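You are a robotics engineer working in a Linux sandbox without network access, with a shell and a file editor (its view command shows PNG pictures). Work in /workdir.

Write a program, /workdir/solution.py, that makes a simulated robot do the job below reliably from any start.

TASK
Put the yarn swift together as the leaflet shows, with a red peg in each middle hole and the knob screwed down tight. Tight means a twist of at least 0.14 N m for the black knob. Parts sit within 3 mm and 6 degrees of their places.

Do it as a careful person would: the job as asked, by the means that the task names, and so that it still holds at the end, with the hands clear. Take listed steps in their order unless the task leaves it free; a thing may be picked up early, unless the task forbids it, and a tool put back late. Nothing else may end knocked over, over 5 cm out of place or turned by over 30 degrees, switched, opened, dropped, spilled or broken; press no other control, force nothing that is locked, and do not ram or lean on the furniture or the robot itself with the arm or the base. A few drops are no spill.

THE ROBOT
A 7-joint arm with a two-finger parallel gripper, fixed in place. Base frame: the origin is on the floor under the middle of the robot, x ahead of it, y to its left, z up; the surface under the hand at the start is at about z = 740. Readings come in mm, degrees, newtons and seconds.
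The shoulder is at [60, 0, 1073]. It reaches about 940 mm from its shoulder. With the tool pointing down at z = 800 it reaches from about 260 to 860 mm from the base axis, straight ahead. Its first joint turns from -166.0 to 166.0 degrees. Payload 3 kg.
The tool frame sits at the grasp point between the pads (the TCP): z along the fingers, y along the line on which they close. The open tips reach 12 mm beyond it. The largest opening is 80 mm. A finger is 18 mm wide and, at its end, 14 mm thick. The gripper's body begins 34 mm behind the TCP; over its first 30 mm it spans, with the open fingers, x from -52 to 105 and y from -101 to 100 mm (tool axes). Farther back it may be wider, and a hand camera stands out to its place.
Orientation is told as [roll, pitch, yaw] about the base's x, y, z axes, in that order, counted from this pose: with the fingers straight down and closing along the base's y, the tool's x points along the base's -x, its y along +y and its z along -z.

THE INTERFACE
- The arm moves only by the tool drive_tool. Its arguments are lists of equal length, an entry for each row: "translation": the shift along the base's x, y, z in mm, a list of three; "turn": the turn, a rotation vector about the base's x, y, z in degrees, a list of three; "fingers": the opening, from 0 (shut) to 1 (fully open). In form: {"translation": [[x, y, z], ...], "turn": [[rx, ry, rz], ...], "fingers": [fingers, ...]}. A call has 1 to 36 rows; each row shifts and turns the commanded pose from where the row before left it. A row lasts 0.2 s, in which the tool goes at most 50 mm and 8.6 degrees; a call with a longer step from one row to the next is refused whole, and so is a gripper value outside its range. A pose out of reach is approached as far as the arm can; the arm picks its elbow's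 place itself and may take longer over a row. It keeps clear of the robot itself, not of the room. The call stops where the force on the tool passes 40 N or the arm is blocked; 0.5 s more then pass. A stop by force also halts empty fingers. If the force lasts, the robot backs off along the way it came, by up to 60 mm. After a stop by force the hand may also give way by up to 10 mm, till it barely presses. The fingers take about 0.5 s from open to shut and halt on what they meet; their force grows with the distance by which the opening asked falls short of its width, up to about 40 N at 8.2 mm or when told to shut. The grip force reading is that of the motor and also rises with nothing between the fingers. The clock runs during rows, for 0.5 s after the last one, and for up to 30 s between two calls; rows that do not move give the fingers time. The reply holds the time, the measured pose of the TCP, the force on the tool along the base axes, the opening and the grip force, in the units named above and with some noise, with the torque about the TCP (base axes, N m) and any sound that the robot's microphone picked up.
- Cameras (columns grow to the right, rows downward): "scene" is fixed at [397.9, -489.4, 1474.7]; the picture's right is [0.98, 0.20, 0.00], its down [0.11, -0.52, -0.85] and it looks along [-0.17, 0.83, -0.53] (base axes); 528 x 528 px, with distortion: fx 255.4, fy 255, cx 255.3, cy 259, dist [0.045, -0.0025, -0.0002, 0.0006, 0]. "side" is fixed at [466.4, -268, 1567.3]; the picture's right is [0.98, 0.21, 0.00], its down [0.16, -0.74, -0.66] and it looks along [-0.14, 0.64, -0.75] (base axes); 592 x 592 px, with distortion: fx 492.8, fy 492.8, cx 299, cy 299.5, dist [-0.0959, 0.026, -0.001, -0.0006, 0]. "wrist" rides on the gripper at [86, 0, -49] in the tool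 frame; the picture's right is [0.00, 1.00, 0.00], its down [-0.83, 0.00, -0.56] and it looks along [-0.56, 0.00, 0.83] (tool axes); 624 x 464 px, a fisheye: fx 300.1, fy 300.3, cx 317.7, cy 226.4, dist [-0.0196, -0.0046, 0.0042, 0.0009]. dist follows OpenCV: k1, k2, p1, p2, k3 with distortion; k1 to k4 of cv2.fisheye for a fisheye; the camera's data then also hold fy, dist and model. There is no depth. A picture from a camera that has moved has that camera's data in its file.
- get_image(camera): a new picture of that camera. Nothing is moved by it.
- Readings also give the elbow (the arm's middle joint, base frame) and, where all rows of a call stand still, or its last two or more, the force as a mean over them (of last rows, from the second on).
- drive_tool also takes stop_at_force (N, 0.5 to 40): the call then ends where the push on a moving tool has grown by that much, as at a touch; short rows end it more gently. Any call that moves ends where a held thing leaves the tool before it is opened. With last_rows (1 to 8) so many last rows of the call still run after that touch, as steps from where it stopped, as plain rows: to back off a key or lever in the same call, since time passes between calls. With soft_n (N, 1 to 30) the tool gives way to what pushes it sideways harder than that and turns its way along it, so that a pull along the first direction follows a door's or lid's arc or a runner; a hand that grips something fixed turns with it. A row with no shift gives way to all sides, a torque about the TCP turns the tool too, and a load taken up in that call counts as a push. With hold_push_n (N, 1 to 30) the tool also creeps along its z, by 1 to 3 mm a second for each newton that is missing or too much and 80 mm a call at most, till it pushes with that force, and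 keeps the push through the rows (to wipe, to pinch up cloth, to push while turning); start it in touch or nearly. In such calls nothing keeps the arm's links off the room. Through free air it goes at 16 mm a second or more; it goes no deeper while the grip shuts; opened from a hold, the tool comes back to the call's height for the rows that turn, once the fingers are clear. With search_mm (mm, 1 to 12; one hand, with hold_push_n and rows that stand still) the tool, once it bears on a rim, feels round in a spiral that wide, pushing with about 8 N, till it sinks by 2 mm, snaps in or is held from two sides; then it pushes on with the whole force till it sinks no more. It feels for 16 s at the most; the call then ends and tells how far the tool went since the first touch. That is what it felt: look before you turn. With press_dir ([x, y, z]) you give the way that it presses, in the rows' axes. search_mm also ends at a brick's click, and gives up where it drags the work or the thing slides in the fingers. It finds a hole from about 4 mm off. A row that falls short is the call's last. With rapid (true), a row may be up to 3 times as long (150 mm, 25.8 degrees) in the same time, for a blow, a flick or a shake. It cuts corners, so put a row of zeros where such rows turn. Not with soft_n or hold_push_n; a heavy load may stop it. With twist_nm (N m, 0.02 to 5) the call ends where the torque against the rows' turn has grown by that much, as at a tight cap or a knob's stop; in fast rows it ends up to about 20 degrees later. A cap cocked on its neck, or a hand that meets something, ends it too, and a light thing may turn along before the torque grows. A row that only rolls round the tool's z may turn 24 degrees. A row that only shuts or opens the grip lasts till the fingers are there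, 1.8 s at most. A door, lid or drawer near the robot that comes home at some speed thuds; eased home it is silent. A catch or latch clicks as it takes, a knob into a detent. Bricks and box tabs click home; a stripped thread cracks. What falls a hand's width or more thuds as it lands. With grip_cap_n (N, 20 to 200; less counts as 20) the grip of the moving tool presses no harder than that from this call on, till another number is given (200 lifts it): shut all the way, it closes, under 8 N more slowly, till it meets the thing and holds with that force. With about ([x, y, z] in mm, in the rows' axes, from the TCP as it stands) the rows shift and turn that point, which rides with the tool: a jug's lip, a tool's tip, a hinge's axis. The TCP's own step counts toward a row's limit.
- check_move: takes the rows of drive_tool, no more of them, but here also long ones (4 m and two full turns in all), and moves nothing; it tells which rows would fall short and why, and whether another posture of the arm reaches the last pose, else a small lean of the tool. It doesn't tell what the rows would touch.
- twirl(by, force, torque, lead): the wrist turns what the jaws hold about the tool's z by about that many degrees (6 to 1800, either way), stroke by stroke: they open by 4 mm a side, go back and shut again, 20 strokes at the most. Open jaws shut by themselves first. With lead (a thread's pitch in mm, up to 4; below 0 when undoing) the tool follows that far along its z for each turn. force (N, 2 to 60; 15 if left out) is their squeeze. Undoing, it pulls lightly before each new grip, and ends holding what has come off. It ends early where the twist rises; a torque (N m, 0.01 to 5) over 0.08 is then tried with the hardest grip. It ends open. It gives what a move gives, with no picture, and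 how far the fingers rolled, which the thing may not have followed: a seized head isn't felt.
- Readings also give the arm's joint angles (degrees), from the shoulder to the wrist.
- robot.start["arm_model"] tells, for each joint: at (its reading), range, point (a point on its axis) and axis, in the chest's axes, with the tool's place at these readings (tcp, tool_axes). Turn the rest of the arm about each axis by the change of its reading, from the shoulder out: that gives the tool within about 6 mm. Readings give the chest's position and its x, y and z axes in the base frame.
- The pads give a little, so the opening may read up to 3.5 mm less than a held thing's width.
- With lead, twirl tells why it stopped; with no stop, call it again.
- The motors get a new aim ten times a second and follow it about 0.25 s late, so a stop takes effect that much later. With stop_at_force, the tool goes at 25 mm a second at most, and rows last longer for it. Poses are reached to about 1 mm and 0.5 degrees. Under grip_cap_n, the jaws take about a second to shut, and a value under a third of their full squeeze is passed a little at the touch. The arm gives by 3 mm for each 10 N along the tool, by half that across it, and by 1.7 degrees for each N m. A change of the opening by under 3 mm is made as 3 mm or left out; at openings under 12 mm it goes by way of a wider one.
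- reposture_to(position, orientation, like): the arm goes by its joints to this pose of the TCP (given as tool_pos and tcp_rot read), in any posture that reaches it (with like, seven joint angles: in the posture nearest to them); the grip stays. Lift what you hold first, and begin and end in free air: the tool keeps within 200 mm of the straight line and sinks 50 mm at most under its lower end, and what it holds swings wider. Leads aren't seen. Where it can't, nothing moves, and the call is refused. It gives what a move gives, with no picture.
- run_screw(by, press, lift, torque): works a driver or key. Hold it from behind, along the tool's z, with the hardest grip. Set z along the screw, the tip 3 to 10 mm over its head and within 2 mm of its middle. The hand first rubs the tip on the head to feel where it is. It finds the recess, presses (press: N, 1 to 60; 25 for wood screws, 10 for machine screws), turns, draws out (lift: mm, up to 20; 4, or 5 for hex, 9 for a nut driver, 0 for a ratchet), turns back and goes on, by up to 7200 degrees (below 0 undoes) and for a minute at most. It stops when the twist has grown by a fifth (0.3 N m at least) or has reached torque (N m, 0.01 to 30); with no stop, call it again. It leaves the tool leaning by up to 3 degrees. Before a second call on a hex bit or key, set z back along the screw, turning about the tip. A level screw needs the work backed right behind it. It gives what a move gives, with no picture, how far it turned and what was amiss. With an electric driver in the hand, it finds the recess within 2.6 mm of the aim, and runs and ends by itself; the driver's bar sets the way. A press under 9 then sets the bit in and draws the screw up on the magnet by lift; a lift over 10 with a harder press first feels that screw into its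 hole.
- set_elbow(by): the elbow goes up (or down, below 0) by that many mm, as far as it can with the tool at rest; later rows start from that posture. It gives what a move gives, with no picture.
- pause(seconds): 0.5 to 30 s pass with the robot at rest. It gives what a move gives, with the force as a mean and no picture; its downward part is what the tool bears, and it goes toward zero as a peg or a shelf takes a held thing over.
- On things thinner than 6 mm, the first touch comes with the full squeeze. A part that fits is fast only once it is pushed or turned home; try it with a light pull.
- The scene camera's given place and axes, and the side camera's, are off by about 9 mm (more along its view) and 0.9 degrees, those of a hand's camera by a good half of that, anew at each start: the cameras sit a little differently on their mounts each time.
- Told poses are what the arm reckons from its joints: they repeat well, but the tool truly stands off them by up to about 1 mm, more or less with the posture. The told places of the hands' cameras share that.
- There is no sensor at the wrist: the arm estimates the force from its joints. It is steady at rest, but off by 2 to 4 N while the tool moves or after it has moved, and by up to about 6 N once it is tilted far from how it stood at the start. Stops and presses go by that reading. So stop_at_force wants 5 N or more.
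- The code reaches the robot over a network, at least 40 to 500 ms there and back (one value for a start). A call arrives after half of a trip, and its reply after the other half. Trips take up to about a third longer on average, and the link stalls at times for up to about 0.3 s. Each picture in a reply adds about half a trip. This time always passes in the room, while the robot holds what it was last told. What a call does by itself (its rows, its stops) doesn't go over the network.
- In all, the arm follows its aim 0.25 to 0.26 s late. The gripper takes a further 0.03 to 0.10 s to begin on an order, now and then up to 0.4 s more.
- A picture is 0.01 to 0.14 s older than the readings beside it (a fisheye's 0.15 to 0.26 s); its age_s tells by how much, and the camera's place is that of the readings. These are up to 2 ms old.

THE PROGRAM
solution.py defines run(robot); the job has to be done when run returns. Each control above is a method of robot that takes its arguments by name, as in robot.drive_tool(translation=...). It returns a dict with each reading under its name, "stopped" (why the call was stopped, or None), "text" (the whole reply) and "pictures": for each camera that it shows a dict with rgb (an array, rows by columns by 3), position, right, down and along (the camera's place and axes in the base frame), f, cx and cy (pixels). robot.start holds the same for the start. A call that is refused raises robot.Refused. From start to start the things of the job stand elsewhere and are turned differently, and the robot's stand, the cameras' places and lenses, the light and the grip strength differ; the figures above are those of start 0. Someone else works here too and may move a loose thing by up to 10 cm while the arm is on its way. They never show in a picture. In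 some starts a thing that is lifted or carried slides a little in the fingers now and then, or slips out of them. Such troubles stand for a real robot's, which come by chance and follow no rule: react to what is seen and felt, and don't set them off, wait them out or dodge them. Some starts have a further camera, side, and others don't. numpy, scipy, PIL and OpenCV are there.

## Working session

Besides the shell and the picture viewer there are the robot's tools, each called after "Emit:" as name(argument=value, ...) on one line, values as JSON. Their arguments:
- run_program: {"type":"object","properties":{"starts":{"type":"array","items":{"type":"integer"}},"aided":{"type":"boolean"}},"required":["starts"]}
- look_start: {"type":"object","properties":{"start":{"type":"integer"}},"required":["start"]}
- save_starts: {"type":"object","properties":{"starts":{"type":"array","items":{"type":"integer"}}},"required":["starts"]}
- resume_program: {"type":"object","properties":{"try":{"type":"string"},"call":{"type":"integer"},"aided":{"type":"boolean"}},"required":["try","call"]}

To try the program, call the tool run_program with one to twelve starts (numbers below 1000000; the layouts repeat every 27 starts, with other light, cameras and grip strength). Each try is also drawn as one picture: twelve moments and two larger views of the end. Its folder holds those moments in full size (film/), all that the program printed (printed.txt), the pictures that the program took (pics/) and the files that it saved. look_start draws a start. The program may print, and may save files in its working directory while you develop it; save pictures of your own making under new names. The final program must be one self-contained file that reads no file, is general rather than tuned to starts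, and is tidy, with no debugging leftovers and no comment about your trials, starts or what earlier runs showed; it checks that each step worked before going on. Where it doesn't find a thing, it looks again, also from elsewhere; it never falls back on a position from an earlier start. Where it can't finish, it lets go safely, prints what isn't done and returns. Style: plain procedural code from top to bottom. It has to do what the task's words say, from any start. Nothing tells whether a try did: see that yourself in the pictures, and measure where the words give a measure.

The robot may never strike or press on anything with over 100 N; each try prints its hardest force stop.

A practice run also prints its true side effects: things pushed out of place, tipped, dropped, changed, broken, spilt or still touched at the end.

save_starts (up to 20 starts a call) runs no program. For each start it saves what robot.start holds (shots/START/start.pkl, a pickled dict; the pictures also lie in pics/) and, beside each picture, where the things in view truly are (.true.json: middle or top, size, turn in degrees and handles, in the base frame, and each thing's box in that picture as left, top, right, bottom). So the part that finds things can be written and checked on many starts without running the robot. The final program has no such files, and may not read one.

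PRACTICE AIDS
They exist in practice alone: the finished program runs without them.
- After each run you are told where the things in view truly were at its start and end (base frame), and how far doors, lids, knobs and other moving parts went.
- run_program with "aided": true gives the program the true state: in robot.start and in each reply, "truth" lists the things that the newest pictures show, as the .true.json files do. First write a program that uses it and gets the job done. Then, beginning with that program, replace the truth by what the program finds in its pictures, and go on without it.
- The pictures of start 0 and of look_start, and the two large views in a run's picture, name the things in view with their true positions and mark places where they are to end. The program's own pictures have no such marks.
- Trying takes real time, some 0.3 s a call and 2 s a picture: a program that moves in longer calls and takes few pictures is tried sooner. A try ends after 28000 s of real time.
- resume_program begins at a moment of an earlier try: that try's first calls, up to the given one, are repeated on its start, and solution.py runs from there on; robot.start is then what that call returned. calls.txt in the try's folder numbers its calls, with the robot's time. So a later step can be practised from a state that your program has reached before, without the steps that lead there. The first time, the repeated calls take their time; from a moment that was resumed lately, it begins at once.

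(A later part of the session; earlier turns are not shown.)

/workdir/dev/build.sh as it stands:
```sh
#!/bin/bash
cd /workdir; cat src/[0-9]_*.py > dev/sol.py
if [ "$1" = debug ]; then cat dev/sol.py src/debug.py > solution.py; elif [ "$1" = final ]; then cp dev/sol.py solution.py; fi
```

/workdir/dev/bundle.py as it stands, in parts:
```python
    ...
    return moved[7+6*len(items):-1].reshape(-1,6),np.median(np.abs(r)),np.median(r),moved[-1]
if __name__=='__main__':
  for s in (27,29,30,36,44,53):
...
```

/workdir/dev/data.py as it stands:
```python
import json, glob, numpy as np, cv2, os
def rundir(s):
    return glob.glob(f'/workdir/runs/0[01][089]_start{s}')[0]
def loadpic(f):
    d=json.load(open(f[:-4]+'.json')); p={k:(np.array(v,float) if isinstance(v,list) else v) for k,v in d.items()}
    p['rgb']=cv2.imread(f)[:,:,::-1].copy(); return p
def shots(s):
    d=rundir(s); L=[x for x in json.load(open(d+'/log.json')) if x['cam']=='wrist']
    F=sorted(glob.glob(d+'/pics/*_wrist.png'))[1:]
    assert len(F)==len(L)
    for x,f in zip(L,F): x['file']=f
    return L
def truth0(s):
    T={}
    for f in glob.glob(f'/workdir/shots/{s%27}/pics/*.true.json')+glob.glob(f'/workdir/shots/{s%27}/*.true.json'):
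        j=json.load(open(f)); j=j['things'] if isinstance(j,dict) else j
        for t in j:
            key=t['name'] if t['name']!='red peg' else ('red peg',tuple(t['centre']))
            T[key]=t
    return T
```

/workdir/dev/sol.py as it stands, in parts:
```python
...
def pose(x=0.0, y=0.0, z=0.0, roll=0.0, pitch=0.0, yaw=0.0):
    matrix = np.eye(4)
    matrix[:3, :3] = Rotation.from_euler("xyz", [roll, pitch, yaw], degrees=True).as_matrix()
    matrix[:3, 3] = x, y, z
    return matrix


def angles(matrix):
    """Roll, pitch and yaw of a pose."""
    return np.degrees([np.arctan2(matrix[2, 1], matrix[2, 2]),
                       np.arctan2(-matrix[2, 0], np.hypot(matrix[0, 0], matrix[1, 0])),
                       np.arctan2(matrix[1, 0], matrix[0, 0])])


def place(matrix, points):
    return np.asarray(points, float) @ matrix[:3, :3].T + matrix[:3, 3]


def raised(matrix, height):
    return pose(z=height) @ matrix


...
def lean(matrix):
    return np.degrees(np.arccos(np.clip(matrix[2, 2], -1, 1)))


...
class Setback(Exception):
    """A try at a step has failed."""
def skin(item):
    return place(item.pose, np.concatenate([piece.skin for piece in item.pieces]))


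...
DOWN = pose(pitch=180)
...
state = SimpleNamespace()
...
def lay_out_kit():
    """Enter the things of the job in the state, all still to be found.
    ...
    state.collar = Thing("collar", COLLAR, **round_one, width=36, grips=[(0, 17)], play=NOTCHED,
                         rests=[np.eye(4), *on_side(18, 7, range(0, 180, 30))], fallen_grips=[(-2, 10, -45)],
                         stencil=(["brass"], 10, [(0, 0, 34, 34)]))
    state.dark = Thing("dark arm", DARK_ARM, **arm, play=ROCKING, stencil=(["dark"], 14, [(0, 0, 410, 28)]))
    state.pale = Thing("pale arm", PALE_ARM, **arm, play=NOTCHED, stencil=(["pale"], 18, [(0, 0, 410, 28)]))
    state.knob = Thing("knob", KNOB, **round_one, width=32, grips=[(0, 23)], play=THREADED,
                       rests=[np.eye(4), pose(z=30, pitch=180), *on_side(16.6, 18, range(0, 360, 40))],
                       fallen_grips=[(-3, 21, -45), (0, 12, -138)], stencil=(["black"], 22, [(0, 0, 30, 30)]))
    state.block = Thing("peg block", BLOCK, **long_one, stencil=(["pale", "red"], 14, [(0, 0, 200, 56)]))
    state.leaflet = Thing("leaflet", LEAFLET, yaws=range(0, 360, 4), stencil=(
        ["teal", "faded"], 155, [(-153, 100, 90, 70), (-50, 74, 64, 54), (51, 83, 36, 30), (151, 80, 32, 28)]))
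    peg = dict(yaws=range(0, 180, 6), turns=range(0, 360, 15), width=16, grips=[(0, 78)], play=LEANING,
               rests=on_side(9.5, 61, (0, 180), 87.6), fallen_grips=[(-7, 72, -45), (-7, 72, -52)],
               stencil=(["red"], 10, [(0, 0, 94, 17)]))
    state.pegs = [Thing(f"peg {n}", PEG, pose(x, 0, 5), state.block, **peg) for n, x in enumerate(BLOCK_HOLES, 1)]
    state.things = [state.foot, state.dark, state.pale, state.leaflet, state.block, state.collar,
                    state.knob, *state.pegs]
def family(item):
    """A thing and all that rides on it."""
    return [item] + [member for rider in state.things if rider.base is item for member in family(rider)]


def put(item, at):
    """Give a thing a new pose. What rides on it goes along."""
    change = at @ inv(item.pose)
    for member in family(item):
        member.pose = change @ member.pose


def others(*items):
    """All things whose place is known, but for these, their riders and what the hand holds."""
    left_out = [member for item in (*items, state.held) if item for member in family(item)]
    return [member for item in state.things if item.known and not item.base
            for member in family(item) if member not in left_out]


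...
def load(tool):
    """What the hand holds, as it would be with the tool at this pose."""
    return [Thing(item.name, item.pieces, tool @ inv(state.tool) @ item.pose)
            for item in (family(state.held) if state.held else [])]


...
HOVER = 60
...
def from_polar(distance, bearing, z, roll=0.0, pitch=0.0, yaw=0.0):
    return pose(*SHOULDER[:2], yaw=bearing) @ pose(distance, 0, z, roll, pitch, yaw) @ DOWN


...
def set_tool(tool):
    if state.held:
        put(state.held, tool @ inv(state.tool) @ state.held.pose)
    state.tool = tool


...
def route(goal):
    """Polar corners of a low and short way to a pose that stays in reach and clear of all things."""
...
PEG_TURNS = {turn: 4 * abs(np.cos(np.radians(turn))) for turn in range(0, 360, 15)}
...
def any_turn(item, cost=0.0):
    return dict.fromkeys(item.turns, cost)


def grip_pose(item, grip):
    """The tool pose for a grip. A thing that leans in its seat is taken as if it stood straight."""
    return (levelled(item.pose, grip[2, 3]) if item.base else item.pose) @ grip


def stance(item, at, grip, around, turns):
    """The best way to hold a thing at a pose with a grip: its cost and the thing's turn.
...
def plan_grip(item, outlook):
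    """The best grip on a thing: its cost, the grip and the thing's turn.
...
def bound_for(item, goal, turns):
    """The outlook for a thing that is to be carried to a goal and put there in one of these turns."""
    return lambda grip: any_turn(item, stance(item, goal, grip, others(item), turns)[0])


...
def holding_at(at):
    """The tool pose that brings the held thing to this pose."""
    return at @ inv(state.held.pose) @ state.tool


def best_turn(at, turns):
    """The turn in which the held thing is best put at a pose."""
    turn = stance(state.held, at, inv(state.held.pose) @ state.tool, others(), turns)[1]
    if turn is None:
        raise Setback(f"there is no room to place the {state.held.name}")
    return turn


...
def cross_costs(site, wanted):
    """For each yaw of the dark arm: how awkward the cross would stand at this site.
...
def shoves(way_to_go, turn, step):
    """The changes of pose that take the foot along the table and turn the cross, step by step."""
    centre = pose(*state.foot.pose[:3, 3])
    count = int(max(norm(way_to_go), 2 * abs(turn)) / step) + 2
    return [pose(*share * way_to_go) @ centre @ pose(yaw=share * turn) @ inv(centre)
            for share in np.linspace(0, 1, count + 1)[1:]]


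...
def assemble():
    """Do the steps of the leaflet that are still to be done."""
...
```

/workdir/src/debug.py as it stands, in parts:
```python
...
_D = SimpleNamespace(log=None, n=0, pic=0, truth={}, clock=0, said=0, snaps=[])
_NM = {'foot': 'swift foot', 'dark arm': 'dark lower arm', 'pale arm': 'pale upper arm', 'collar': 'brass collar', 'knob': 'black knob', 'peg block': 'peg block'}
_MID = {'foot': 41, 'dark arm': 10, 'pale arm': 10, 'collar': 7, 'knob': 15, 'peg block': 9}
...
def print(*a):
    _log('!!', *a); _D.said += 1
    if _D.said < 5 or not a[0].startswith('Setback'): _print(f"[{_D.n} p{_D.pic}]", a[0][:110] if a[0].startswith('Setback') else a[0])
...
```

```bash
cd /workdir && cat > dev/plan.py <<'E'
"""offline planning over the layouts, from the true places"""
import sys,json,glob,time
import sol; from sol import *
from data import shots
np.set_printoptions(precision=1,suppress=True,linewidth=200)
def truth(n):
    T={}
    for x in shots(27+n%27)[::-1]:
        for t in x['truth']: T[t['name']]=t
    for f in glob.glob(f'/workdir/shots/{n%27}/pics/000_*.true.json'):
        for t in json.load(open(f))['things']: T[t['name']]=t
    return T
def setup(n):
    vars(state).update(held=None,opening=80,table=740.,tight=False,setbacks=0,gap=80,tool=from_polar(470,45,1150))
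    lay_out_kit(); T=truth(n)
    for it,name in ((state.foot,'swift foot'),(state.collar,'brass collar'),(state.dark,'dark lower arm'),(state.pale,'pale upper arm'),(state.knob,'black knob'),(state.block,'peg block'),(state.leaflet,'leaflet')):
        t=T[name]; at=pose(*t['centre'][:2],740,yaw=t['yaw'])
        if name=='leaflet':
            if at[:2,1]@at[:2,3]<0: at=at@pose(yaw=180)
            at=at@pose(y=-96.5)
        put(it,at); it.known=True
    state.ground=ConvexHull(np.concatenate([skin(item)[:, :2] for item in others()]))
LOG=[]
def gp(item,outlook):
    c,g,t=plan_grip(item,outlook)
    if g is None: raise Setback('no grip '+item.name)
    LOG.append(f"{item.name[:5]}:{c:.0f}"+(f"/p{angles(g@DOWN)[1]:.0f}" if abs(angles(g@DOWN)[1])>1 else '')); return g,t
def fake_pick(item,goal,turns):
    g,t=gp(item,bound_for(item,goal,turns)); tool=grip_pose(item,pose(yaw=t)@g)
    route(raised(tool,HOVER)); item.pose=item.pose@pose(yaw=t); state.tool=tool; state.held=item; item.base=None; set_tool(raised(tool,30))
def drop(at):
    route(holding_at(raised(at,25))); set_tool(holding_at(at)); state.held=None; state.tool=raised(state.tool,HOVER)
def fake_insert(item,base,mouth,turns,depth,*a):
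    goal=pose(*place(base.pose,mouth)-(0,0,depth),yaw=angles(base.pose)[2]); fake_pick(item,goal,turns)
    t=best_turn(goal,turns); route(holding_at(raised(goal@pose(yaw=t),depth+25))); set_tool(holding_at(goal@pose(yaw=t))); state.held=None; state.tool=raised(state.tool,HOVER+depth); item.base=base
def fake_shift(item,at):
    d=norm(at[:2,3]-item.pose[:2,3]); fake_pick(item,at,any_turn(item)); LOG.append(f'SHIFT{d:.0f}'); drop(at@pose(yaw=best_turn(at,any_turn(item))))
def fake_shove(way_to_go,turn):
    foot=state.foot
    handle = next(item for item in (state.pale, state.dark, foot) if item in family(foot))
    stages, around = [change @ handle.pose for change in shoves(way_to_go, turn, 40)], others(foot)
    gp(handle, lambda grip: {spin: max(stance(handle, at, grip, around, {spin: 0})[0] for at in stages) for spin in handle.turns})
    LOG.append(f'SHOVE{way_to_go},{turn:.0f}'); put(foot,shoves(way_to_go,turn,6)[-1]@foot.pose)
def fake_tighten():
    gp(state.knob,lambda grip: any_turn(state.knob, 0 if lean(grip @ DOWN) < 1 else np.inf)); state.tight=True; put(state.knob,state.foot.pose@pose(z=70))
def fake_plug(peg,base,mouth,depth): fake_insert(peg,base,mouth,PEG_TURNS,depth)
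sol.insert=fake_insert; sol.shift=fake_shift; sol.shove=fake_shove; sol.tighten_knob=fake_tighten; sol.plug_in=fake_plug
sol.leave_seated=sol.inspect=lambda: None
def one(n,change=None):
    setup(n); LOG.clear(); t=time.process_time()
    if change: change()
    try: assemble()
    except Setback as e: LOG.append('FAILED '+str(e))
    return f"{n} {' '.join(LOG)} cost {cross_costs(state.foot.pose[:2,3],())[int(state.cross_yaw//5)]:.1f} {time.process_time()-t:.0f}s"
if __name__=='__main__':
    from multiprocessing import Pool
    for l in Pool().imap(one,[int(a) for a in sys.argv[1:]] or range(27)): print(l)
E
nproc; time dev/py dev/plan.py
```

```text
2
0 colla:12 knob:6 SHIFT76 dark :8 pale :10 knob:6 knob:4 peg 1:11 peg 2:13 peg 3:11 peg 4:8 cost 6.0 2s
1 foot:3 SHOVE[-45. -90.],0 colla:13 dark :8 pale :10 knob:5 knob:4 peg 1:12 peg 2:16 peg 3:26/p-10 peg 4:30/p-30 cost 0.0 3s
2 foot:3 SHOVE[-60. -30.],0 colla:12 dark :9 pale :10 knob:6 knob:4 peg 1:11 peg 2:13 peg 3:11 peg 4:8 cost 0.0 2s
3 foot:3 SHOVE[-15. -60.],0 colla:12 knob:5 SHIFT335 dark :8 pale :10 knob:6 knob:4 peg 1:12 peg 2:15 peg 3:14 peg 4:16 cost 0.0 3s
4 colla:12 dark :8 pale :10 knob:10 knob:4 peg 1:11 peg 2:12 peg 3:11 peg 4:8 cost 0.0 2s
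5 foot:5 SHOVE[-195.  -45.],0 colla:13 dark :14 pale :10 knob:6 knob:4 peg 1:14 peg 2:19 peg 3:25/p-10 peg 4:24/p-10 cost 0.0 4s
6 colla:12 knob:4 SHIFT114 dark :10 pale :10 knob:5 knob:4 peg 1:12 peg 2:11 peg 3:13 peg 4:7 cost 5.3 3s
7 foot:4 SHOVE[-105.  -15.],0 colla:13 knob:41/p42 SHIFT162 dark :8 pale :10 knob:6 knob:4 peg 1:13 peg 2:11 peg 3:12 peg 4:6 cost 0.0 3s
8 colla:13 dark :9 pale :10 knob:6 knob:4 peg 1:13 peg 2:11 peg 3:12 peg 4:9 cost 0.0 3s
9 foot:3 SHOVE[-30. -30.],0 colla:13 dark :8 pale :10 knob:6 knob:4 peg 1:11 peg 2:14 peg 3:24/p-10 peg 4:30/p-30 cost 0.0 4s
10 foot:3 SHOVE[-45. -15.],0 colla:12 dark :10 pale :10 knob:6 knob:4 peg 1:11 peg 2:14 peg 3:20 peg 4:26/p-20 cost 0.0 4s
11 foot:5 SHOVE[ -60. -105.],0 colla:14 dark :9 pale :10 knob:6 knob:4 peg 1:12 peg 2:17 peg 3:27/p-20 peg 4:31/p-30 cost 0.2 3s
12 foot:3 SHOVE[-15. -60.],0 colla:12 dark :8 pale :10 knob:10 knob:4 peg 1:12 peg 2:12 peg 3:14 peg 4:8 cost 0.2 3s
13 foot:2 SHOVE[-45. -45.],0 colla:12 dark :9 pale :11 knob:6 knob:4 peg 1:11 peg 2:12 peg 3:13 peg 4:23/p-10 cost 0.0 3s
14 colla:13 dark :7 pale :10 knob:8 knob:4 peg 1:11 peg 2:12 peg 3:11 peg 4:7 cost 0.0 3s
15 colla:12 dark :9 pale :9 knob:10 knob:4 peg 1:11 peg 2:12 peg 3:11 peg 4:7 cost 0.0 2s
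16 foot:2 SHOVE[-75. -15.],0 colla:12 dark :8 pale :11 knob:8 knob:4 peg 1:12 peg 2:11 peg 3:12 peg 4:8 cost 0.0 3s
17 colla:12 dark :7 pale :10 knob:7 knob:4 peg 1:11 peg 2:12 peg 3:11 peg 4:6 cost 0.0 2s
18 foot:19/p-10 SHOVE[ -90. -105.],0 colla:31/p-10 dark :8 pale :13 knob:11 knob:4 peg 1:14 peg 2:11 peg 3:14 peg 4:7 cost 8.5 4s
19 colla:13 dark :8 pale :10 knob:5 knob:4 peg 1:12 peg 2:11 peg 3:12 peg 4:7 cost 0.0 2s
20 foot:3 SHOVE[-30. -45.],0 colla:13 dark :32/p10 pale :18 knob:6 knob:4 peg 1:13 peg 2:12 peg 3:16 peg 4:24/p-10 cost 0.0 3s
21 foot:4 SHOVE[-60. -45.],0 colla:13 knob:44/p42 SHIFT162 dark :8 dark :6 SHOVE[-15. -15.],0 pale :11 knob:6 knob:4 peg 1:11 peg 2:13 peg 3:12 peg 4:10 cost 0.1 3s
22 foot:5 SHOVE[-150.  -30.],0 colla:13 dark :9 pale :11 knob:6 knob:4 peg 1:12 peg 2:17 peg 3:25/p-10 peg 4:27/p-20 cost 0.0 4s
23 colla:13 dark :10 pale :9 knob:8 knob:4 peg 1:11 peg 2:11 peg 3:11 peg 4:7 cost 0.0 2s
24 foot:4 SHOVE[-105.  -45.],0 colla:13 dark :8 pale :10 knob:6 knob:4 peg 1:11 peg 2:14 peg 3:14 peg 4:23/p-10 cost 0.0 3s
25 foot:3 SHOVE[-60. -30.],0 colla:14 dark :8 pale :12 knob:8 knob:4 peg 1:11 peg 2:13 peg 3:11 peg 4:9 cost 0.1 2s
26 foot:3 SHOVE[-75. -30.],0 colla:13 dark :8 pale :11 knob:6 knob:4 peg 1:12 peg 2:10 peg 3:12 peg 4:6 cost 0.1 2s
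real	0m40.679s
user	1m18.729s
sys	0m0.105s
```

```bash
cd /workdir && dev/build.sh debug && python3 -c "import solution"
```

```text
(no output)
```

Emit:
run_program(starts=[21,5,11,18], aided=true)

```text
start 21: the program ran to its end; ended at 692 s after 436 calls; force stops 0; side effects: none; picture: runs/019_start21/film.png
truly, at the start (base frame, mm): swift foot middle [606.0, 513.0, 781.0], turned -164.0 degrees; brass collar middle [439.0, 553.0, 747.0], turned -8.0 degrees; dark lower arm middle [333.0, 505.0, 750.0], turned -38.0 degrees; pale upper arm middle [651.0, 204.0, 750.0], turned -34.0 degrees; red peg middle [690.0, 348.0, 799.0], turned -45.0 degrees; red peg middle [725.0, 312.0, 799.0], turned -45.0 degrees; red peg middle [760.0, 277.0, 799.0], turned -45.0 degrees; red peg middle [795.0, 242.0, 799.0], turned -45.0 degrees; black knob middle [338.0, 831.0, 755.0], turned -73.0 degrees
truly, at the end (base frame, mm): swift foot middle [523.0, 466.0, 781.0], turned -171.0 degrees; brass collar middle [523.0, 466.0, 781.0], turned -39.0 degrees; dark lower arm middle [523.0, 466.0, 798.0], turned 1.0 degrees; pale upper arm middle [523.0, 466.0, 798.0], turned -89.0 degrees; red peg middle [378.0, 463.0, 847.0], turned -44.0 degrees; red peg middle [520.0, 611.0, 847.0], turned -134.0 degrees; red peg middle [526.0, 321.0, 847.0], turned -134.0 degrees; red peg middle [667.0, 469.0, 847.0], turned 1.0 degrees; black knob middle [523.0, 466.0, 824.0], turned -119.0 degrees
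[33 p9] Setback: the foot is no longer where it was
[436 p113] The yarn swift is put together.
calls 436 pics 113 clock 692 cpu 34

start 5: the program ran to its end; ended at 728 s after 441 calls; force stops 0; side effects: none; picture: runs/019_start5/film.png
truly, at the start (base frame, mm): swift foot middle [514.0, 620.0, 781.0], turned 22.0 degrees; brass collar middle [358.0, 455.0, 747.0], turned 55.0 degrees; dark lower arm middle [251.0, 472.0, 750.0], turned -46.0 degrees; pale upper arm middle [703.0, 177.0, 750.0], turned 134.0 degrees; red peg middle [793.0, 284.0, 799.0], turned -61.0 degrees; red peg middle [817.0, 240.0, 799.0], turned -61.0 degrees; red peg middle [841.0, 197.0, 799.0], turned -61.0 degrees; red peg middle [865.0, 153.0, 799.0], turned -61.0 degrees; black knob middle [469.0, 343.0, 755.0], turned 130.0 degrees
truly, at the end (base frame, mm): swift foot middle [471.0, 514.0, 781.0], turned 18.0 degrees; brass collar middle [471.0, 514.0, 781.0], turned 86.0 degrees; dark lower arm middle [471.0, 514.0, 798.0], turned 6.0 degrees; pale upper arm middle [471.0, 514.0, 798.0], turned 95.0 degrees; red peg middle [327.0, 500.0, 847.0], turned -39.0 degrees; red peg middle [458.0, 658.0, 847.0], turned -130.0 degrees; red peg middle [484.0, 369.0, 847.0], turned -40.0 degrees; red peg middle [616.0, 528.0, 847.0], turned 20.0 degrees; black knob middle [471.0, 514.0, 825.0], turned 165.0 degrees
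[33 p9] Setback: the foot is no longer where it was
[59 p16] Setback: the foot is no longer where it was
[85 p23] Setback: the foot is no longer where it was
[441 p114] The yarn swift is put together.
calls 441 pics 114 clock 728 cpu 42

start 11: the program ran to its end; ended at 696 s after 429 calls; force stops 0; side effects: none; picture: runs/019_start11/film.png
truly, at the start (base frame, mm): swift foot middle [578.0, 573.0, 781.0], turned -76.0 degrees; brass collar middle [176.0, 760.0, 747.0], turned 17.0 degrees; dark lower arm middle [272.0, 545.0, 750.0], turned 134.0 degrees; pale upper arm middle [663.0, 139.0, 750.0], turned 156.0 degrees; red peg middle [713.0, 364.0, 799.0], turned -12.0 degrees; red peg middle [762.0, 354.0, 799.0], turned -12.0 degrees; red peg middle [811.0, 344.0, 799.0], turned -12.0 degrees; red peg middle [860.0, 333.0, 799.0], turned -12.0 degrees; black knob middle [357.0, 615.0, 755.0], turned -168.0 degrees
truly, at the end (base frame, mm): swift foot middle [481.0, 504.0, 781.0], turned -77.0 degrees; brass collar middle [481.0, 504.0, 781.0], turned -12.0 degrees; dark lower arm middle [481.0, 504.0, 798.0], turned 5.0 degrees; pale upper arm middle [481.0, 505.0, 798.0], turned -85.0 degrees; red peg middle [337.0, 491.0, 847.0], turned -40.0 degrees; red peg middle [467.0, 649.0, 847.0], turned -130.0 degrees; red peg middle [495.0, 360.0, 847.0], turned -9.0 degrees; red peg middle [625.0, 518.0, 847.0], turned 50.0 degrees; black knob middle [481.0, 504.0, 824.0], turned -88.0 degrees
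[22 p7] Setback: the foot is no longer where it was
[48 p14] Setback: the foot is no longer where it was
[74 p21] Setback: the foot is no longer where it was
[429 p112] The yarn swift is put together.
calls 429 pics 112 clock 696 cpu 42

start 18: the program ran to its end; ended at 825 s after 391 calls; force stops 0; side effects: none; picture: runs/019_start18/film.png
truly, at the start (base frame, mm): swift foot middle [629.0, 570.0, 781.0], turned 4.0 degrees; brass collar middle [307.0, 770.0, 747.0], turned -29.0 degrees; dark lower arm middle [260.0, 584.0, 750.0], turned -39.0 degrees; pale upper arm middle [580.0, 251.0, 750.0], turned -50.0 degrees; red peg middle [640.0, 323.0, 799.0], turned -35.0 degrees; red peg middle [681.0, 294.0, 799.0], turned -35.0 degrees; red peg middle [722.0, 266.0, 799.0], turned -35.0 degrees; red peg middle [763.0, 237.0, 799.0], turned -35.0 degrees; black knob middle [372.0, 722.0, 755.0], turned 82.0 degrees
truly, at the end (base frame, mm): swift foot middle [546.0, 462.0, 781.0], turned 2.0 degrees; brass collar middle [546.0, 462.0, 781.0], turned -70.0 degrees; dark lower arm middle [546.0, 463.0, 798.0], turned 0.0 degrees; pale upper arm middle [546.0, 463.0, 798.0], turned -90.0 degrees; red peg middle [546.0, 608.0, 847.0], turned 45.0 degrees; red peg middle [401.0, 464.0, 847.0], turned -46.0 degrees; red peg middle [691.0, 462.0, 847.0], turned -45.0 degrees; red peg middle [545.0, 318.0, 847.0], turned -90.0 degrees; black knob middle [546.0, 462.0, 825.0], turned 70.0 degrees
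[33 p9] Setback: the foot is no longer where it was
[48 p14] Setback: the foot is no longer where it was
[74 p21] Setback: the foot is no longer where it was
[391 p102] The yarn swift is put together.
calls 391 pics 102 clock 824 cpu 39
```

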